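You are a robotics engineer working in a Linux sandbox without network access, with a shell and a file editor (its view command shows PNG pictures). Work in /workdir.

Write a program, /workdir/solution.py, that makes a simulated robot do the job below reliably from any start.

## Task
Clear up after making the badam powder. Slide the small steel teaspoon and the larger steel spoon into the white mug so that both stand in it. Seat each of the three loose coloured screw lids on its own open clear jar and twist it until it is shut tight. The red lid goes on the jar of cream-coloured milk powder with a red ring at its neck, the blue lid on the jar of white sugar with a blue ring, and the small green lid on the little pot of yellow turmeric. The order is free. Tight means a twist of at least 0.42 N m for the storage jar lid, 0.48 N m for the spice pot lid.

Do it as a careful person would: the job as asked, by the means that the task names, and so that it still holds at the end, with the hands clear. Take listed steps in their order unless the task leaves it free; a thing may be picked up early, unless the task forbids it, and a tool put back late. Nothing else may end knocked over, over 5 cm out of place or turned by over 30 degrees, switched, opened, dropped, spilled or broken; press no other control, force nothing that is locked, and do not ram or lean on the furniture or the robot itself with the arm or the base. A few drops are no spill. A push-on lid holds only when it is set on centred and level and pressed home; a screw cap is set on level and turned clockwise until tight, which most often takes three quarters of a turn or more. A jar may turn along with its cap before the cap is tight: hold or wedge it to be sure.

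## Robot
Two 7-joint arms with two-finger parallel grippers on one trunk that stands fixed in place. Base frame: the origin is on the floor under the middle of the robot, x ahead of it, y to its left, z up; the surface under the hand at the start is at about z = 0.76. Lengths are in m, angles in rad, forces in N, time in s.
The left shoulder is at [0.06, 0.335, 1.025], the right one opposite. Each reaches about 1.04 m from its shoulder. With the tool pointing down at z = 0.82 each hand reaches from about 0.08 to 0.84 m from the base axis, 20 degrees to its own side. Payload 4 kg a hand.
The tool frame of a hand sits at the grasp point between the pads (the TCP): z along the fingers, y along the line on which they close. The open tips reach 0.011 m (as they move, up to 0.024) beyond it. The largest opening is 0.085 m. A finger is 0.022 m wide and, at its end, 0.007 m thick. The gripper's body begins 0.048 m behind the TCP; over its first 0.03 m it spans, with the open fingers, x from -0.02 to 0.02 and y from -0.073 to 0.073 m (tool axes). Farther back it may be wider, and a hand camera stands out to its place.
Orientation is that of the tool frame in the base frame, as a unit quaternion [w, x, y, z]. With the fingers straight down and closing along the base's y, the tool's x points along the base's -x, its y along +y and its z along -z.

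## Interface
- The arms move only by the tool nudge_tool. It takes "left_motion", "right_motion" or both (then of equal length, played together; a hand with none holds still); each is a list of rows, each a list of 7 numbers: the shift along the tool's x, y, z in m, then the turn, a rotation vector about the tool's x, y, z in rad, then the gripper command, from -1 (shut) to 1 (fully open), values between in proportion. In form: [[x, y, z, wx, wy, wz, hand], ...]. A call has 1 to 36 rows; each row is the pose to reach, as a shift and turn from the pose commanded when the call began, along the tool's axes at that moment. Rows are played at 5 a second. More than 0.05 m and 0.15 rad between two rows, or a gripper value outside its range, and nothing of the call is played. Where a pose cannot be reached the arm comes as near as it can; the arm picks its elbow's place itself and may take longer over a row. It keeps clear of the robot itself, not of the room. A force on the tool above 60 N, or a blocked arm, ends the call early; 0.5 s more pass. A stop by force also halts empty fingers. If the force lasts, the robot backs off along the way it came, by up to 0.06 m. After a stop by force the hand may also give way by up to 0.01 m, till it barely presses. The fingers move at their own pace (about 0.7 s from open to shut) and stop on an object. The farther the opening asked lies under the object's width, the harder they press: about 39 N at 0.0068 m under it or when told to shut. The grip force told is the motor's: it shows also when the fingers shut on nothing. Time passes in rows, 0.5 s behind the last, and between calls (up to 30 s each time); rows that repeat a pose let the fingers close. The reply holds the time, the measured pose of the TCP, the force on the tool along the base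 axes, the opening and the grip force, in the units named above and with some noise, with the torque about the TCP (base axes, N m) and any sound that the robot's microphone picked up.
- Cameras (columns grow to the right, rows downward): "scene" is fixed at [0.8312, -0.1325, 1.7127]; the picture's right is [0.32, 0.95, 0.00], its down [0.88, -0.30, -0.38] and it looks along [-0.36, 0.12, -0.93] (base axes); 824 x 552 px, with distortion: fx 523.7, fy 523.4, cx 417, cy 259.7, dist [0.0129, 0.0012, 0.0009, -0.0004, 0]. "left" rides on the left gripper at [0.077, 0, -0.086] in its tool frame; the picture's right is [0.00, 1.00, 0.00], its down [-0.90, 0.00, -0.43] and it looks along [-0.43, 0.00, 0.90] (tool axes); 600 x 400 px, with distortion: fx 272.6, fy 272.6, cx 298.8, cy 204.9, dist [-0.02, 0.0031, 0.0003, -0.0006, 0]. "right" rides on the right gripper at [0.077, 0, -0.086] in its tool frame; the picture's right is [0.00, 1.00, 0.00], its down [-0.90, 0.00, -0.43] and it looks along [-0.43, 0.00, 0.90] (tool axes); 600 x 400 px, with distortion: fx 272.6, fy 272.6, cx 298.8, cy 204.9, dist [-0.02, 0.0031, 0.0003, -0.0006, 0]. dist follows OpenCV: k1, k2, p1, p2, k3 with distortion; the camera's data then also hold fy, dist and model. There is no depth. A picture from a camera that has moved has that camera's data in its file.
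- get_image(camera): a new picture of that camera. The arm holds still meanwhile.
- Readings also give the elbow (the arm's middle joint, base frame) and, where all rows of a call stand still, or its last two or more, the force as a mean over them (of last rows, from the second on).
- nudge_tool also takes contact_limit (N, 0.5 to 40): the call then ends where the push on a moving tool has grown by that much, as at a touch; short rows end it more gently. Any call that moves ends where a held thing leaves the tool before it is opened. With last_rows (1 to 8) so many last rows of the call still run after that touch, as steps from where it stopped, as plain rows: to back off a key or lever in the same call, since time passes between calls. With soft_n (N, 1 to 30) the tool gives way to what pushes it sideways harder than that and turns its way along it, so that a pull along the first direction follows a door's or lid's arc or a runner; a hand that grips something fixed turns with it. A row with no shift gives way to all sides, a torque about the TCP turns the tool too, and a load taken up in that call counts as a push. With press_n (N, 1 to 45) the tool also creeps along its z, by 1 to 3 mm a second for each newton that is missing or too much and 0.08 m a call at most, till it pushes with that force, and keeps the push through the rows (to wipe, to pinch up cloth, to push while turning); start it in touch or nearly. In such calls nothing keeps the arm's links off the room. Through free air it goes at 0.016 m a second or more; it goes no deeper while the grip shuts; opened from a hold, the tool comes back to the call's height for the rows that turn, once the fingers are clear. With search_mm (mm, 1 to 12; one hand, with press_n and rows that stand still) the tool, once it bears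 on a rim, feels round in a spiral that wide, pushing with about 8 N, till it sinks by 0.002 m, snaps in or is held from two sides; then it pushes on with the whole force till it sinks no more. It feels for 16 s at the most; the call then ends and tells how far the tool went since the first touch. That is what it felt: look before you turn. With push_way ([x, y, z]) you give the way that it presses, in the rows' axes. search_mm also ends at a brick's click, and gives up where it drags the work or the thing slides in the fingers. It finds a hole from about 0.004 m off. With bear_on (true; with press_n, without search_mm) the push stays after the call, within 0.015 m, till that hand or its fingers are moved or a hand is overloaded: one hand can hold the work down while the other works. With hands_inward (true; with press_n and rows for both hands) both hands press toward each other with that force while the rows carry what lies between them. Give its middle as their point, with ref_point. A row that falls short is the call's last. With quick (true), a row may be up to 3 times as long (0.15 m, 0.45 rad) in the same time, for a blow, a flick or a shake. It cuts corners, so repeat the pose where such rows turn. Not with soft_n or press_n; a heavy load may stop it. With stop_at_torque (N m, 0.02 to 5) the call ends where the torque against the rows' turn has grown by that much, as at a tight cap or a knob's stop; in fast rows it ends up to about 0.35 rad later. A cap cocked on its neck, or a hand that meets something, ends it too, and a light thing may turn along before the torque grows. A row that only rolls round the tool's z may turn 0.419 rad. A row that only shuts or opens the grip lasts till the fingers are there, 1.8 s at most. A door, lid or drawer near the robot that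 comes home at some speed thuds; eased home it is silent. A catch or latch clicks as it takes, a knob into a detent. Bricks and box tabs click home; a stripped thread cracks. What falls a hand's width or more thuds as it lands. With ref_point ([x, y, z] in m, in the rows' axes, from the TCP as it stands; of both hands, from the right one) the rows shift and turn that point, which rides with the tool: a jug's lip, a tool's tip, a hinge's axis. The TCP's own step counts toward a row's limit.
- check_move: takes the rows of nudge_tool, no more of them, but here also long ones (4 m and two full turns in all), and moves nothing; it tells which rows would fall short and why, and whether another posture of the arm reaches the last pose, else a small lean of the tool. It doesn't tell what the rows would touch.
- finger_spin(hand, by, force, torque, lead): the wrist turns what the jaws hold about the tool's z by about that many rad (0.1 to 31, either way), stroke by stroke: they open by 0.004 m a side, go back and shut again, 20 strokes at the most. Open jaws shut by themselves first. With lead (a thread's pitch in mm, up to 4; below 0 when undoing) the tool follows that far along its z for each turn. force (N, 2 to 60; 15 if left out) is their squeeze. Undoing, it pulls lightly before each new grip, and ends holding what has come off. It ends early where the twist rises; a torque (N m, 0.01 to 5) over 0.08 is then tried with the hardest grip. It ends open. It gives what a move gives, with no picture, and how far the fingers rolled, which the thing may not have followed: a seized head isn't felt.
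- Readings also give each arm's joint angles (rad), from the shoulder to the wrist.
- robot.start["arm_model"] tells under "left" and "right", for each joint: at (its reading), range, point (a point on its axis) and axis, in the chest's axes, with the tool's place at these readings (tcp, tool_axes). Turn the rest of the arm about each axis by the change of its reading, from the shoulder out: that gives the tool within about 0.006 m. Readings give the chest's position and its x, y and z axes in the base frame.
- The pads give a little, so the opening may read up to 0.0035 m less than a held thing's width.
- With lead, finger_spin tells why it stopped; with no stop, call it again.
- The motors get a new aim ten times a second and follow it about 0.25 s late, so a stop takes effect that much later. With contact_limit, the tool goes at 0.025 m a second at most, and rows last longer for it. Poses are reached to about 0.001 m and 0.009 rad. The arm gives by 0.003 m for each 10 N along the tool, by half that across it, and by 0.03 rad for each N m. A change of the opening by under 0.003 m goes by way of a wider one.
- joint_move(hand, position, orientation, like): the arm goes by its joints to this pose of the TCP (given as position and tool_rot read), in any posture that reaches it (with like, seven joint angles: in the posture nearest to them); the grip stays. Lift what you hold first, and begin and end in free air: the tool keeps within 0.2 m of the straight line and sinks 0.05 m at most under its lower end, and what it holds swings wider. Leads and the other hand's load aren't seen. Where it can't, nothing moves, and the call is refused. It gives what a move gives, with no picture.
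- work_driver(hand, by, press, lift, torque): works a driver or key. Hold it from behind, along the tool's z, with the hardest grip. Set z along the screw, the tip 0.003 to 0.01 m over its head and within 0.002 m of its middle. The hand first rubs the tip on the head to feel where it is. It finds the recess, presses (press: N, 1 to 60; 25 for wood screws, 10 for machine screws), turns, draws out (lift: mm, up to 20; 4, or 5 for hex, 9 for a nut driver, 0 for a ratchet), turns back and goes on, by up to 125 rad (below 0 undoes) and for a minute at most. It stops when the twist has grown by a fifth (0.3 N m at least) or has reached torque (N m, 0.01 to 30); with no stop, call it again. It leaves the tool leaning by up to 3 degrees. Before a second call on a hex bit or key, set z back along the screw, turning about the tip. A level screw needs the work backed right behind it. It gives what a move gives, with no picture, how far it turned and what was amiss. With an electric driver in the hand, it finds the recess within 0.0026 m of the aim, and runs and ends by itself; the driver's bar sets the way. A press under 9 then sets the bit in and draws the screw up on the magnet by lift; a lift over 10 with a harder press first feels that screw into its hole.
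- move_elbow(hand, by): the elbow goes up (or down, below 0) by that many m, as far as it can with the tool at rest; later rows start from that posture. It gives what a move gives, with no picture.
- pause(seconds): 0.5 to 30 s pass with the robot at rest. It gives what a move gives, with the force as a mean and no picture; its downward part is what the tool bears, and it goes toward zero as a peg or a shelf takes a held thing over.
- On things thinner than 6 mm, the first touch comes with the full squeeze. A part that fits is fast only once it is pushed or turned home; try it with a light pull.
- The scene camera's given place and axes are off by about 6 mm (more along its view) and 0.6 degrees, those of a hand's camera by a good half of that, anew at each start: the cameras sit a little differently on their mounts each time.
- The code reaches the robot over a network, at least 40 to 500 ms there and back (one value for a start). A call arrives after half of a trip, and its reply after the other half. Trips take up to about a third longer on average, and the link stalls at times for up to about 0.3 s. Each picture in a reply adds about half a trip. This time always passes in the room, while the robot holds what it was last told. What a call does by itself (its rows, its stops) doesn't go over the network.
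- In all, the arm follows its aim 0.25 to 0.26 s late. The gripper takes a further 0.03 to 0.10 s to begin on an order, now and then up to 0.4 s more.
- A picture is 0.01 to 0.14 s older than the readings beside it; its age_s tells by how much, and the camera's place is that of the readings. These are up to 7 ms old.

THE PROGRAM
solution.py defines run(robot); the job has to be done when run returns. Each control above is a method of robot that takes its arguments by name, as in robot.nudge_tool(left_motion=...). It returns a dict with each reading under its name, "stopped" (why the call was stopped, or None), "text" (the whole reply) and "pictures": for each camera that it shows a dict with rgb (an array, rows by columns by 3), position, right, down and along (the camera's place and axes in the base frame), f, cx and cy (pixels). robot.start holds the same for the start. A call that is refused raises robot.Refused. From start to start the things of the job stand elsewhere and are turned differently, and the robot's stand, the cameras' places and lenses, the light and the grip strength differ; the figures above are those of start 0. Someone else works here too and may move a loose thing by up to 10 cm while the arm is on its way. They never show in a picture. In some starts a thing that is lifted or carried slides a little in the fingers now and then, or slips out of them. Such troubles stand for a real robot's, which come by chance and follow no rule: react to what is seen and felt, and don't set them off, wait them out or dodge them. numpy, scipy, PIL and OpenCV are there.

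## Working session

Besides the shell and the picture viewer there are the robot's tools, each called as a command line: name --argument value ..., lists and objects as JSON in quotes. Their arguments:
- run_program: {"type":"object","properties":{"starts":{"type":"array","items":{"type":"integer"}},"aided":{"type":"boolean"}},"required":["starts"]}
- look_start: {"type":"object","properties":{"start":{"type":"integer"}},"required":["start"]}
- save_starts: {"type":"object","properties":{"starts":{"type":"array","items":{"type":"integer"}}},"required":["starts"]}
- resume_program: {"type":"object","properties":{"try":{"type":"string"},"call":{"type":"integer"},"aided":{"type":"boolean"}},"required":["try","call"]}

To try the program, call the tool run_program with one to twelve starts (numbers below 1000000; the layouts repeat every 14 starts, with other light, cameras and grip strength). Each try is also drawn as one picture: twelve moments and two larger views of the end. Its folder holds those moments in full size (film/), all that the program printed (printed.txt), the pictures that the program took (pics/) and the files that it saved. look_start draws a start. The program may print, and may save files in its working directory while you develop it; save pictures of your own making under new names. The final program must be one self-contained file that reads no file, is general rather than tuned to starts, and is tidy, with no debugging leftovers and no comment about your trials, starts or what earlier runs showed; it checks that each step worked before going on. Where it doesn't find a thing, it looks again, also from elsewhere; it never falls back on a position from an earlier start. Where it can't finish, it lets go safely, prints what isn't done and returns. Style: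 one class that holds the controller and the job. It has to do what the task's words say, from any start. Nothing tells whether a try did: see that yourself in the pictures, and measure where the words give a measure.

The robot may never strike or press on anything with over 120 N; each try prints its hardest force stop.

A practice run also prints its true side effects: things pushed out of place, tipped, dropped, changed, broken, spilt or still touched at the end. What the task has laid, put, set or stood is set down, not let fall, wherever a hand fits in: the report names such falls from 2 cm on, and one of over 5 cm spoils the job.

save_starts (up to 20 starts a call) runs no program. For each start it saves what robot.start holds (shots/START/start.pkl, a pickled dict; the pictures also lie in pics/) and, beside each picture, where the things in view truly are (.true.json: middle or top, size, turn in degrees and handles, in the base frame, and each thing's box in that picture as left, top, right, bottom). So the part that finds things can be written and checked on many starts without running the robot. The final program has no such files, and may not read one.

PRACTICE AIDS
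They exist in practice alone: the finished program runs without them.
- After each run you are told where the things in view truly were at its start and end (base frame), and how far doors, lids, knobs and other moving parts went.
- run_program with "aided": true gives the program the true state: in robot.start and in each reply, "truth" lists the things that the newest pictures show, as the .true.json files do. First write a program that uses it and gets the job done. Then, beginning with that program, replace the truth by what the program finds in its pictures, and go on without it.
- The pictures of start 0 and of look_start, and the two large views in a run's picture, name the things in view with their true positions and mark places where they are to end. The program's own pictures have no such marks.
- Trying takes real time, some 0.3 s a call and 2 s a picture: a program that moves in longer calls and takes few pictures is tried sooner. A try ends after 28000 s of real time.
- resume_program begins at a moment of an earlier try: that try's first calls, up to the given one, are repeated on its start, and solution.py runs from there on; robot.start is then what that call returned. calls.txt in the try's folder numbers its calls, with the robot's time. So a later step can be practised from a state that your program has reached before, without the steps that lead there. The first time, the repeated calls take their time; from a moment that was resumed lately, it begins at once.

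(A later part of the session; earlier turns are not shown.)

run_program --starts '[154,134,135,136,137,138,139,141,142,143,144,145]' --aided true

```text
start 154: the program ran to its end; ended at 728 s after 349 calls; force stops 0; side effects: none; picture: runs/036_start154/film.png
truly, at the start (base frame, m): teaspoon middle [0.587, -0.018, 0.767], turned -84.0 degrees; mug top [0.878, 0.071, 0.767], turned 170.0 degrees; spoon middle [0.484, 0.117, 0.769], turned -168.0 degrees; storage jar middle [0.67, 0.0, 0.821], turned -90.0 degrees; storage jar middle [0.68, 0.2, 0.821], turned -90.0 degrees; spice pot middle [0.645, -0.185, 0.804], turned 155.0 degrees; storage jar lid middle [0.5, -0.12, 0.767], turned -90.0 degrees; spice pot lid middle [0.55, -0.27, 0.767], turned -90.0 degrees; storage jar lid middle [0.53, 0.3, 0.767], turned -90.0 degrees
truly, at the end (base frame, m): teaspoon middle [0.721, 0.054, 0.767], turned 100.0 degrees; mug top [0.878, 0.071, 0.767], turned 170.0 degrees; spoon middle [0.906, 0.066, 0.843], turned 157.0 degrees; storage jar middle [0.67, 0.008, 0.821], turned -87.0 degrees; storage jar middle [0.677, 0.207, 0.821], turned -85.0 degrees; spice pot middle [0.649, -0.178, 0.804], turned 149.0 degrees
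truly, parts that move: kitchen scale tare button slides from 0 (shut) to 2 (open) mm: -0 at the start, -0 to -0 on the way, -0 at the end; dial turns from 0 (shut) to 355 (open) degrees: 0 at the start, 0 to 0 on the way, 0 at the end; mixer speed dial turns from 0 (shut) to 120 (open) degrees: 0 at the start, 0 to 0 on the way, 0 at the end; mixer pulse button slides from 0 (shut) to 4 (open) mm: -0 at the start, -0 to -0 on the way, -0 at the end
The red lid is tight: it bore a twist of 0.58 N m.
The blue lid is tight: it bore a twist of 0.57 N m.
Setback: the left arm stopped on its way: stopped (left hand): the held thing left the tool; the commanded pose is now the measured one.
The green lid is tight: it bore a twist of 0.65 N m.
Setback: the teaspoon is not to be seen where it was.
Setback: no way was found to handle the teaspoon.
Setback: no way was found to handle the teaspoon.
Setback: the teaspoon is not to be seen where it was.
Setback: no way was found to handle the teaspoon.
Setback: no way was found to handle the teaspoon.
Setback: the teaspoon is not to be seen where it was.
Setback: no way was found to handle the teaspoon.
Setback: no way was found to handle the teaspoon.
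Not done: the teaspoon is not in the mug.

start 134: the program ran to its end; ended at 519 s after 264 calls; force stops 0; side effects: none; picture: runs/036_start134/film.png
truly, at the start (base frame, m): teaspoon middle [0.414, 0.218, 0.767], turned -175.0 degrees; mug top [0.838, 0.169, 0.767], turned 152.0 degrees; spoon middle [0.385, 0.051, 0.769], turned -49.0 degrees; storage jar middle [0.62, 0.0, 0.821], turned -90.0 degrees; storage jar middle [0.63, 0.2, 0.821], turned -90.0 degrees; spice pot middle [0.559, -0.173, 0.804], turned 162.0 degrees; storage jar lid middle [0.45, -0.12, 0.767], turned -90.0 degrees; spice pot lid middle [0.5, -0.27, 0.767], turned -90.0 degrees; storage jar lid middle [0.48, 0.3, 0.767], turned -90.0 degrees; big grinder jar lid middle [0.671, -0.346, 0.78], turned -70.0 degrees
truly, at the end (base frame, m): teaspoon middle [0.854, 0.157, 0.83], turned -178.0 degrees; mug top [0.838, 0.169, 0.767], turned 151.0 degrees; spoon middle [0.862, 0.186, 0.845], turned -163.0 degrees; storage jar middle [0.616, 0.003, 0.821], turned -116.0 degrees; storage jar middle [0.623, 0.202, 0.821], turned -84.0 degrees; spice pot middle [0.56, -0.168, 0.804], turned 159.0 degrees; spice pot lid middle [0.56, -0.168, 0.844], turned 10.0 degrees; storage jar lid middle [0.623, 0.202, 0.879], turned 18.0 degrees
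truly, parts that move: dial turns from 0 (shut) to 355 (open) degrees: 0 at the start, 0 to 0 on the way, 0 at the end; kitchen scale tare button slides from 0 (shut) to 2 (open) mm: -0 at the start, -0 to -0 on the way, -0 at the end; mixer speed dial turns from 0 (shut) to 120 (open) degrees: 0 at the start, 0 to 0 on the way, 0 at the end
The red lid is tight: it bore a twist of 0.59 N m.
The blue lid is tight: it bore a twist of 0.57 N m.
The green lid is tight: it bore a twist of 0.63 N m.

start 135: the program ran to its end; ended at 558 s after 286 calls; force stops 0; side effects: none; picture: runs/036_start135/film.png
truly, at the start (base frame, m): teaspoon middle [0.534, -0.008, 0.767], turned -75.0 degrees; mug top [0.809, 0.028, 0.767], turned -121.0 degrees; spoon middle [0.524, 0.139, 0.769], turned -21.0 degrees; storage jar middle [0.67, -0.05, 0.821], turned -90.0 degrees; storage jar middle [0.68, 0.15, 0.821], turned -90.0 degrees; spice pot middle [0.725, -0.226, 0.804], turned -126.0 degrees; storage jar lid middle [0.5, -0.17, 0.767], turned -90.0 degrees; spice pot lid middle [0.55, -0.32, 0.767], turned -90.0 degrees; storage jar lid middle [0.53, 0.25, 0.767], turned -90.0 degrees
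truly, at the end (base frame, m): teaspoon middle [0.818, 0.018, 0.826], turned -180.0 degrees; mug top [0.809, 0.028, 0.767], turned -121.0 degrees; spoon middle [0.834, 0.044, 0.845], turned -152.0 degrees; storage jar middle [0.669, -0.047, 0.821], turned -92.0 degrees; storage jar middle [0.678, 0.152, 0.821], turned -92.0 degrees; spice pot middle [0.729, -0.219, 0.804], turned -131.0 degrees
truly, parts that move: kitchen scale tare button slides from 0 (shut) to 2 (open) mm: -0 at the start, -0 to -0 on the way, -0 at the end; mixer speed dial turns from 0 (shut) to 120 (open) degrees: 0 at the start, 0 to 0 on the way, 0 at the end; mixer pulse button slides from 0 (shut) to 4 (open) mm: -0 at the start, -0 to -0 on the way, -0 at the end; dial turns from 0 (shut) to 355 (open) degrees: 0 at the start, 0 to 0 on the way, 0 at the end
The red lid is tight: it bore a twist of 0.59 N m.
The blue lid is tight: it bore a twist of 0.61 N m.
Setback: the fingers missed the teaspoon.
The green lid is tight: it bore a twist of 0.60 N m.

start 136: the program ran to its end; ended at 553 s after 276 calls; force stops 0; side effects: none; picture: runs/036_start136/film.png
truly, at the start (base frame, m): teaspoon middle [0.516, 0.042, 0.767], turned -16.0 degrees; mug top [0.914, 0.176, 0.767], turned 131.0 degrees; spoon middle [0.461, 0.149, 0.769], turned 6.0 degrees; storage jar middle [0.67, 0.05, 0.821], turned -90.0 degrees; storage jar middle [0.68, 0.25, 0.821], turned -90.0 degrees; spice pot middle [0.723, -0.146, 0.804], turned 101.0 degrees; spice pot lid middle [0.55, -0.22, 0.767], turned -90.0 degrees; storage jar lid middle [0.53, 0.35, 0.767], turned -90.0 degrees; storage jar lid middle [0.5, -0.07, 0.767], turned -90.0 degrees; big grinder jar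 lid middle [0.721, -0.296, 0.78], turned -70.0 degrees; dial middle [0.72, -0.475, 0.808], turned to 0.0 degrees (shut 0.0, open 355.0); kitchen timer middle [0.72, -0.475, 0.777], turned -100.0 degrees
truly, at the end (base frame, m): teaspoon middle [0.922, 0.166, 0.829], turned 152.0 degrees; mug top [0.914, 0.176, 0.767], turned 131.0 degrees; spoon middle [0.942, 0.176, 0.845], turned 166.0 degrees; storage jar middle [0.67, 0.054, 0.821], turned -91.0 degrees; storage jar middle [0.677, 0.254, 0.821], turned -83.0 degrees; spice pot middle [0.725, -0.139, 0.804], turned 99.0 degrees
truly, parts that move: dial turns from 0 (shut) to 355 (open) degrees: 0 at the start, 0 to 0 on the way, 0 at the end; kitchen scale tare button slides from 0 (shut) to 2 (open) mm: -0 at the start, -0 to -0 on the way, -0 at the end; mixer speed dial turns from 0 (shut) to 120 (open) degrees: 0 at the start, 0 to 0 on the way, 0 at the end
The red lid is tight: it bore a twist of 0.57 N m.
The blue lid is tight: it bore a twist of 0.59 N m.
Setback: the fingers missed the teaspoon.
The green lid is tight: it bore a twist of 0.65 N m.

start 137: the program ran to its end; ended at 627 s after 287 calls; force stops 0; side effects: none; picture: runs/036_start137/film.png
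truly, at the start (base frame, m): teaspoon middle [0.414, 0.007, 0.767], turned 23.0 degrees; mug top [0.735, 0.179, 0.767], turned -75.0 degrees; spoon middle [0.411, 0.103, 0.769], turned 176.0 degrees; storage jar middle [0.62, 0.0, 0.821], turned -90.0 degrees; storage jar middle [0.63, 0.2, 0.821], turned -90.0 degrees; spice pot middle [0.678, -0.183, 0.804], turned -56.0 degrees; storage jar lid middle [0.45, -0.12, 0.767], turned -90.0 degrees; spice pot lid middle [0.5, -0.27, 0.767], turned -90.0 degrees; storage jar lid middle [0.48, 0.3, 0.767], turned -90.0 degrees; big grinder jar lid middle [0.671, -0.346, 0.78], turned -70.0 degrees; mug middle [0.74, 0.162, 0.807], turned -75.0 degrees
truly, at the end (base frame, m): teaspoon middle [0.746, 0.188, 0.827], turned -104.0 degrees; mug top [0.735, 0.179, 0.767], turned -75.0 degrees; spoon middle [0.738, 0.211, 0.847], turned -120.0 degrees; storage jar middle [0.617, 0.008, 0.821], turned -99.0 degrees; storage jar middle [0.631, 0.202, 0.821], turned -89.0 degrees; spice pot middle [0.682, -0.176, 0.804], turned -59.0 degrees; storage jar lid middle [0.631, 0.202, 0.879], turned 11.0 degrees; dial middle [0.67, -0.525, 0.808], turned to 0.0 degrees (shut 0.0, open 355.0)
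truly, parts that move: dial turns from 0 (shut) to 355 (open) degrees: 0 at the start, 0 to 0 on the way, 0 at the end; kitchen scale tare button slides from 0 (shut) to 2 (open) mm: -0 at the start, -0 to -0 on the way, -0 at the end; mixer speed dial turns from 0 (shut) to 120 (open) degrees: 0 at the start, 0 to 0 on the way, 0 at the end; mixer pulse button slides from 0 (shut) to 4 (open) mm: -0 at the start, -0 to -0 on the way, -0 at the end
The red lid is tight: it bore a twist of 0.59 N m.
The blue lid is tight: it bore a twist of 0.59 N m.
Setback: the fingers missed the teaspoon.
The green lid is tight: it bore a twist of 0.64 N m.

start 138: the program ran to its end; ended at 641 s after 319 calls; force stops 0; side effects: none; picture: runs/036_start138/film.png
truly, at the start (base frame, m): teaspoon middle [0.552, 0.059, 0.767], turned 89.0 degrees; mug top [0.899, 0.042, 0.767], turned 16.0 degrees; spoon middle [0.529, 0.171, 0.769], turned 2.0 degrees; storage jar middle [0.72, 0.05, 0.821], turned -90.0 degrees; storage jar middle [0.73, 0.25, 0.821], turned -90.0 degrees; spice pot middle [0.784, -0.147, 0.804], turned -2.0 degrees; storage jar lid middle [0.58, 0.35, 0.767], turned -90.0 degrees; storage jar lid middle [0.55, -0.07, 0.767], turned -90.0 degrees; spice pot lid middle [0.6, -0.22, 0.767], turned -90.0 degrees
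truly, at the end (base frame, m): teaspoon middle [0.914, 0.039, 0.826], turned -143.0 degrees; mug top [0.899, 0.042, 0.767], turned 16.0 degrees; spoon middle [0.921, 0.061, 0.846], turned -159.0 degrees; storage jar middle [0.723, 0.05, 0.821], turned -89.0 degrees; storage jar middle [0.729, 0.254, 0.821], turned -86.0 degrees; spice pot middle [0.787, -0.144, 0.804], turned -3.0 degrees
truly, parts that move: kitchen scale tare button slides from 0 (shut) to 2 (open) mm: -0 at the start, -0 to -0 on the way, -0 at the end; mixer speed dial turns from 0 (shut) to 120 (open) degrees: 0 at the start, 0 to 0 on the way, 0 at the end; mixer pulse button slides from 0 (shut) to 4 (open) mm: -0 at the start, -0 to -0 on the way, -0 at the end; dial turns from 0 (shut) to 355 (open) degrees: 0 at the start, 0 to 0 on the way, 0 at the end; mixer motor coupler turns from 0 (shut) to 360 (open) degrees: -0 at the start, -0 to -0 on the way, -0 at the end; mixer seat pin slides from 0 (shut) to 3 (open) mm: -0 at the start, -0 to -0 on the way, -0 at the end
The red lid is tight: it bore a twist of 0.58 N m.
The blue lid is tight: it bore a twist of 0.59 N m.
Setback: the fingers missed the teaspoon.
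The green lid is tight: it bore a twist of 0.63 N m.

start 139: the program ran to its end; ended at 560 s after 284 calls; force stops 0; side effects: none; picture: runs/036_start139/film.png
truly, at the start (base frame, m): teaspoon middle [0.429, -0.019, 0.767], turned -60.0 degrees; mug top [0.981, 0.165, 0.767], turned 144.0 degrees; spoon middle [0.453, 0.14, 0.769], turned -168.0 degrees; storage jar middle [0.67, -0.05, 0.821], turned -90.0 degrees; storage jar middle [0.68, 0.15, 0.821], turned -90.0 degrees; spice pot middle [0.745, -0.233, 0.804], turned -127.0 degrees; storage jar lid middle [0.53, 0.25, 0.767], turned -90.0 degrees; storage jar lid middle [0.5, -0.17, 0.767], turned -90.0 degrees; spice pot lid middle [0.55, -0.32, 0.767], turned -90.0 degrees; big grinder jar lid middle [0.721, -0.396, 0.78], turned -70.0 degrees
truly, at the end (base frame, m): teaspoon middle [0.996, 0.153, 0.827], turned -166.0 degrees; mug top [0.981, 0.165, 0.767], turned 144.0 degrees; spoon middle [1.01, 0.172, 0.845], turned 171.0 degrees; storage jar middle [0.67, -0.043, 0.821], turned -93.0 degrees; storage jar middle [0.682, 0.152, 0.821], turned -88.0 degrees; spice pot middle [0.749, -0.222, 0.804], turned -127.0 degrees
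truly, parts that move: kitchen scale tare button slides from 0 (shut) to 2 (open) mm: -0 at the start, -0 to -0 on the way, -0 at the end; dial turns from 0 (shut) to 355 (open) degrees: 0 at the start, 0 to 0 on the way, 0 at the end; mixer speed dial turns from 0 (shut) to 120 (open) degrees: 0 at the start, 0 to 0 on the way, 0 at the end; mixer pulse button slides from 0 (shut) to 4 (open) mm: -0 at the start, -0 to -0 on the way, -0 at the end; mixer motor coupler turns from 0 (shut) to 360 (open) degrees: -0 at the start, -0 to -0 on the way, -0 at the end
The red lid is tight: it bore a twist of 0.58 N m.
The blue lid is tight: it bore a twist of 0.61 N m.
The green lid is tight: it bore a twist of 0.63 N m.

start 141: the program ran to its end; ended at 679 s after 295 calls; force stops 0; side effects: none; picture: runs/036_start141/film.png
truly, at the start (base frame, m): teaspoon middle [0.476, -0.055, 0.767], turned 88.0 degrees; mug top [0.859, 0.166, 0.767], turned 19.0 degrees; spoon middle [0.481, 0.276, 0.769], turned 79.0 degrees; storage jar middle [0.72, 0.05, 0.821], turned -90.0 degrees; storage jar middle [0.73, 0.25, 0.821], turned -90.0 degrees; spice pot middle [0.689, -0.115, 0.804], turned 107.0 degrees; storage jar lid middle [0.58, 0.35, 0.767], turned -90.0 degrees; storage jar lid middle [0.55, -0.07, 0.767], turned -90.0 degrees
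truly, at the end (base frame, m): teaspoon middle [0.88, 0.16, 0.831], turned -179.0 degrees; mug top [0.859, 0.166, 0.767], turned 19.0 degrees; spoon middle [0.887, 0.175, 0.844], turned 180.0 degrees; storage jar middle [0.715, 0.056, 0.821], turned -86.0 degrees; storage jar middle [0.725, 0.253, 0.821], turned -83.0 degrees; spice pot middle [0.691, -0.108, 0.804], turned 106.0 degrees
truly, parts that move: kitchen scale tare button slides from 0 (shut) to 2 (open) mm: -0 at the start, -0 to -0 on the way, -0 at the end; dial turns from 0 (shut) to 355 (open) degrees: 0 at the start, 0 to 0 on the way, 0 at the end; mixer speed dial turns from 0 (shut) to 120 (open) degrees: 0 at the start, 0 to 0 on the way, 0 at the end; mixer pulse button slides from 0 (shut) to 4 (open) mm: -0 at the start, -0 to -0 on the way, -0 at the end; mixer motor coupler turns from 0 (shut) to 360 (open) degrees: -0 at the start, -0 to -0 on the way, -0 at the end
The red lid is tight: it bore a twist of 0.63 N m.
The blue lid is tight: it bore a twist of 0.56 N m.
Setback: the fingers missed the teaspoon.
The green lid is tight: it bore a twist of 0.68 N m.
Setback: the left hand stopped short: stopped in row 4 (left hand): the held thing left the tool; the commanded pose is now the measured one.

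start 142: the program ran to its end; ended at 612 s after 294 calls; force stops 0; side effects: none; picture: runs/036_start142/film.png
truly, at the start (base frame, m): teaspoon middle [0.386, -0.063, 0.767], turned -22.0 degrees; mug top [0.88, -0.057, 0.767], turned 21.0 degrees; spoon middle [0.43, 0.083, 0.769], turned 143.0 degrees; storage jar middle [0.62, -0.05, 0.821], turned -90.0 degrees; storage jar middle [0.63, 0.15, 0.821], turned -90.0 degrees; spice pot middle [0.676, -0.224, 0.804], turned -12.0 degrees; storage jar lid middle [0.48, 0.25, 0.767], turned -90.0 degrees; storage jar lid middle [0.45, -0.17, 0.767], turned -90.0 degrees; spice pot lid middle [0.5, -0.32, 0.767], turned -90.0 degrees
truly, at the end (base frame, m): teaspoon middle [0.893, -0.066, 0.827], turned -160.0 degrees; mug top [0.88, -0.057, 0.767], turned 21.0 degrees; spoon middle [0.911, -0.056, 0.846], turned 159.0 degrees; storage jar middle [0.619, -0.045, 0.821], turned -89.0 degrees; storage jar middle [0.626, 0.152, 0.821], turned -86.0 degrees; spice pot middle [0.68, -0.217, 0.804], turned -15.0 degrees
truly, parts that move: kitchen scale tare button slides from 0 (shut) to 2 (open) mm: -0 at the start, -0 to -0 on the way, -0 at the end; mixer speed dial turns from 0 (shut) to 120 (open) degrees: 0 at the start, 0 to 0 on the way, 0 at the end; mixer pulse button slides from 0 (shut) to 4 (open) mm: -0 at the start, -0 to -0 on the way, -0 at the end; dial turns from 0 (shut) to 355 (open) degrees: 0 at the start, 0 to 0 on the way, 0 at the end; big grinder jar lid pin slides from 0 (shut) to 3 (open) mm: -0 at the start, -0 to -0 on the way, -0 at the end
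The red lid is tight: it bore a twist of 0.57 N m.
The blue lid is tight: it bore a twist of 0.57 N m.
Setback: the right hand stopped short: stopped in row 8 (right hand): the held thing left the tool; the commanded pose is now the measured one.
The green lid is tight: it bore a twist of 0.63 N m.

start 143: the program ran to its end; ended at 504 s after 260 calls; force stops 0; side effects: none; picture: runs/036_start143/film.png
truly, at the start (base frame, m): teaspoon middle [0.378, 0.178, 0.767], turned -135.0 degrees; mug top [0.862, 0.039, 0.767], turned 120.0 degrees; spoon middle [0.356, 0.368, 0.769], turned -87.0 degrees; storage jar middle [0.62, 0.0, 0.821], turned -90.0 degrees; storage jar middle [0.63, 0.2, 0.821], turned -90.0 degrees; spice pot middle [0.586, -0.149, 0.804], turned -52.0 degrees; storage jar lid middle [0.48, 0.3, 0.767], turned -90.0 degrees; storage jar lid middle [0.45, -0.12, 0.767], turned -90.0 degrees; spice pot lid middle [0.5, -0.27, 0.767], turned -90.0 degrees; big grinder jar lid middle [0.671, -0.346, 0.78], turned -70.0 degrees
truly, at the end (base frame, m): teaspoon middle [0.878, 0.025, 0.83], turned 174.0 degrees; mug top [0.862, 0.039, 0.767], turned 120.0 degrees; spoon middle [0.891, 0.035, 0.844], turned 156.0 degrees; storage jar middle [0.619, 0.011, 0.821], turned -81.0 degrees; storage jar middle [0.627, 0.201, 0.821], turned -86.0 degrees; spice pot middle [0.586, -0.14, 0.804], turned -59.0 degrees; storage jar lid middle [0.627, 0.201, 0.879], turned 12.0 degrees
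truly, parts that move: dial turns from 0 (shut) to 355 (open) degrees: 0 at the start, 0 to 0 on the way, 0 at the end; kitchen scale tare button slides from 0 (shut) to 2 (open) mm: -0 at the start, -0 to -0 on the way, -0 at the end; mixer speed dial turns from 0 (shut) to 120 (open) degrees: 0 at the start, 0 to 0 on the way, 0 at the end; mixer pulse button slides from 0 (shut) to 4 (open) mm: -0 at the start, -0 to -0 on the way, -0 at the end
The red lid is tight: it bore a twist of 0.64 N m.
The blue lid is tight: it bore a twist of 0.64 N m.
The green lid is tight: it bore a twist of 0.68 N m.

start 144: the program ran to its end; ended at 516 s after 256 calls; force stops 0; side effects: none; picture: runs/036_start144/film.png
truly, at the start (base frame, m): teaspoon middle [0.467, 0.057, 0.767], turned 133.0 degrees; mug top [0.94, 0.107, 0.767], turned 147.0 degrees; spoon middle [0.5, 0.15, 0.769], turned 0.0 degrees; storage jar middle [0.67, 0.0, 0.821], turned -90.0 degrees; storage jar middle [0.68, 0.2, 0.821], turned -90.0 degrees; spice pot middle [0.604, -0.156, 0.804], turned -129.0 degrees; spice pot lid middle [0.55, -0.27, 0.767], turned -90.0 degrees; storage jar lid middle [0.5, -0.12, 0.767], turned -90.0 degrees; big grinder jar lid middle [0.721, -0.346, 0.78], turned -70.0 degrees; storage jar lid middle [0.53, 0.3, 0.767], turned -90.0 degrees
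truly, at the end (base frame, m): teaspoon middle [0.955, 0.092, 0.83], turned 178.0 degrees; mug top [0.94, 0.107, 0.767], turned 147.0 degrees; spoon middle [0.969, 0.106, 0.844], turned 162.0 degrees; storage jar middle [0.668, 0.01, 0.821], turned -78.0 degrees; storage jar middle [0.678, 0.206, 0.821], turned -87.0 degrees; spice pot middle [0.607, -0.148, 0.804], turned -131.0 degrees
truly, parts that move: kitchen scale tare button slides from 0 (shut) to 2 (open) mm: -0 at the start, -0 to -0 on the way, -0 at the end; dial turns from 0 (shut) to 355 (open) degrees: 0 at the start, 0 to 0 on the way, 0 at the end; mixer speed dial turns from 0 (shut) to 120 (open) degrees: 0 at the start, 0 to 0 on the way, 0 at the end; mixer pulse button slides from 0 (shut) to 4 (open) mm: -0 at the start, -0 to -0 on the way, -0 at the end; mixer motor coupler turns from 0 (shut) to 360 (open) degrees: -0 at the start, -0 to -0 on the way, -0 at the end
The red lid is tight: it bore a twist of 0.57 N m.
The blue lid is tight: it bore a twist of 0.61 N m.
The green lid is tight: it bore a twist of 0.67 N m.

start 145: the program ran to its end; ended at 524 s after 286 calls; force stops 0; side effects: none; picture: runs/036_start145/film.png
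truly, at the start (base frame, m): teaspoon middle [0.447, 0.034, 0.767], turned -179.0 degrees; mug top [0.93, 0.022, 0.767], turned -120.0 degrees; spoon middle [0.514, 0.182, 0.769], turned 176.0 degrees; storage jar middle [0.67, 0.0, 0.821], turned -90.0 degrees; storage jar middle [0.68, 0.2, 0.821], turned -90.0 degrees; spice pot middle [0.738, -0.188, 0.804], turned -9.0 degrees; storage jar lid middle [0.53, 0.3, 0.767], turned -90.0 degrees; storage jar lid middle [0.5, -0.12, 0.767], turned -90.0 degrees; spice pot lid middle [0.55, -0.27, 0.767], turned -90.0 degrees
truly, at the end (base frame, m): teaspoon middle [0.918, 0.025, 0.823], turned -8.0 degrees; mug top [0.93, 0.023, 0.767], turned -120.0 degrees; spoon middle [0.961, 0.025, 0.852], turned 140.0 degrees; storage jar middle [0.661, 0.014, 0.821], turned -102.0 degrees; storage jar middle [0.677, 0.2, 0.821], turned -84.0 degrees; spice pot middle [0.741, -0.18, 0.804], turned -16.0 degrees
truly, parts that move: kitchen scale tare button slides from 0 (shut) to 2 (open) mm: -0 at the start, -0 to -0 on the way, -0 at the end; dial turns from 0 (shut) to 355 (open) degrees: 0 at the start, 0 to 0 on the way, 0 at the end; mixer speed dial turns from 0 (shut) to 120 (open) degrees: 0 at the start, 0 to 0 on the way, 0 at the end
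The red lid is tight: it bore a twist of 0.63 N m.
The blue lid is tight: it bore a twist of 0.60 N m.
Setback: the left hand stopped short: stopped in row 8 (left hand): the held thing left the tool; the commanded pose is now the measured one.
Setback: the fingers missed the spoon.
The green lid is tight: it bore a twist of 0.63 N m.
```

```bash
cd /workdir; ls; wc -l src/* solution.py; ls runs | tail -30
```

```text
__pycache__
dev
pics
runs
shots
show_truth.py
solution.py
src
src_bak1
src_bak2
src_bak3
src_bak4
src_v1
start0
   107 src/a_head.py
   242 src/a_vision.py
   302 src/b_motion.py
   212 src/c_see.py
   597 src/d_job.py
  1563 solution.py
  3023 total
026_start126
026_start127
027_start113
027_start120
027_start121
027_start125
027_start126
027_start128
027_start129
027_start130
027_start131
027_start132
027_start133
027_start140
028_start133
029_start133
035_start130
035_start132
036_start134
036_start135
036_start136
036_start137
036_start138
036_start139
036_start141
036_start142
036_start143
036_start144
036_start145
036_start154
```

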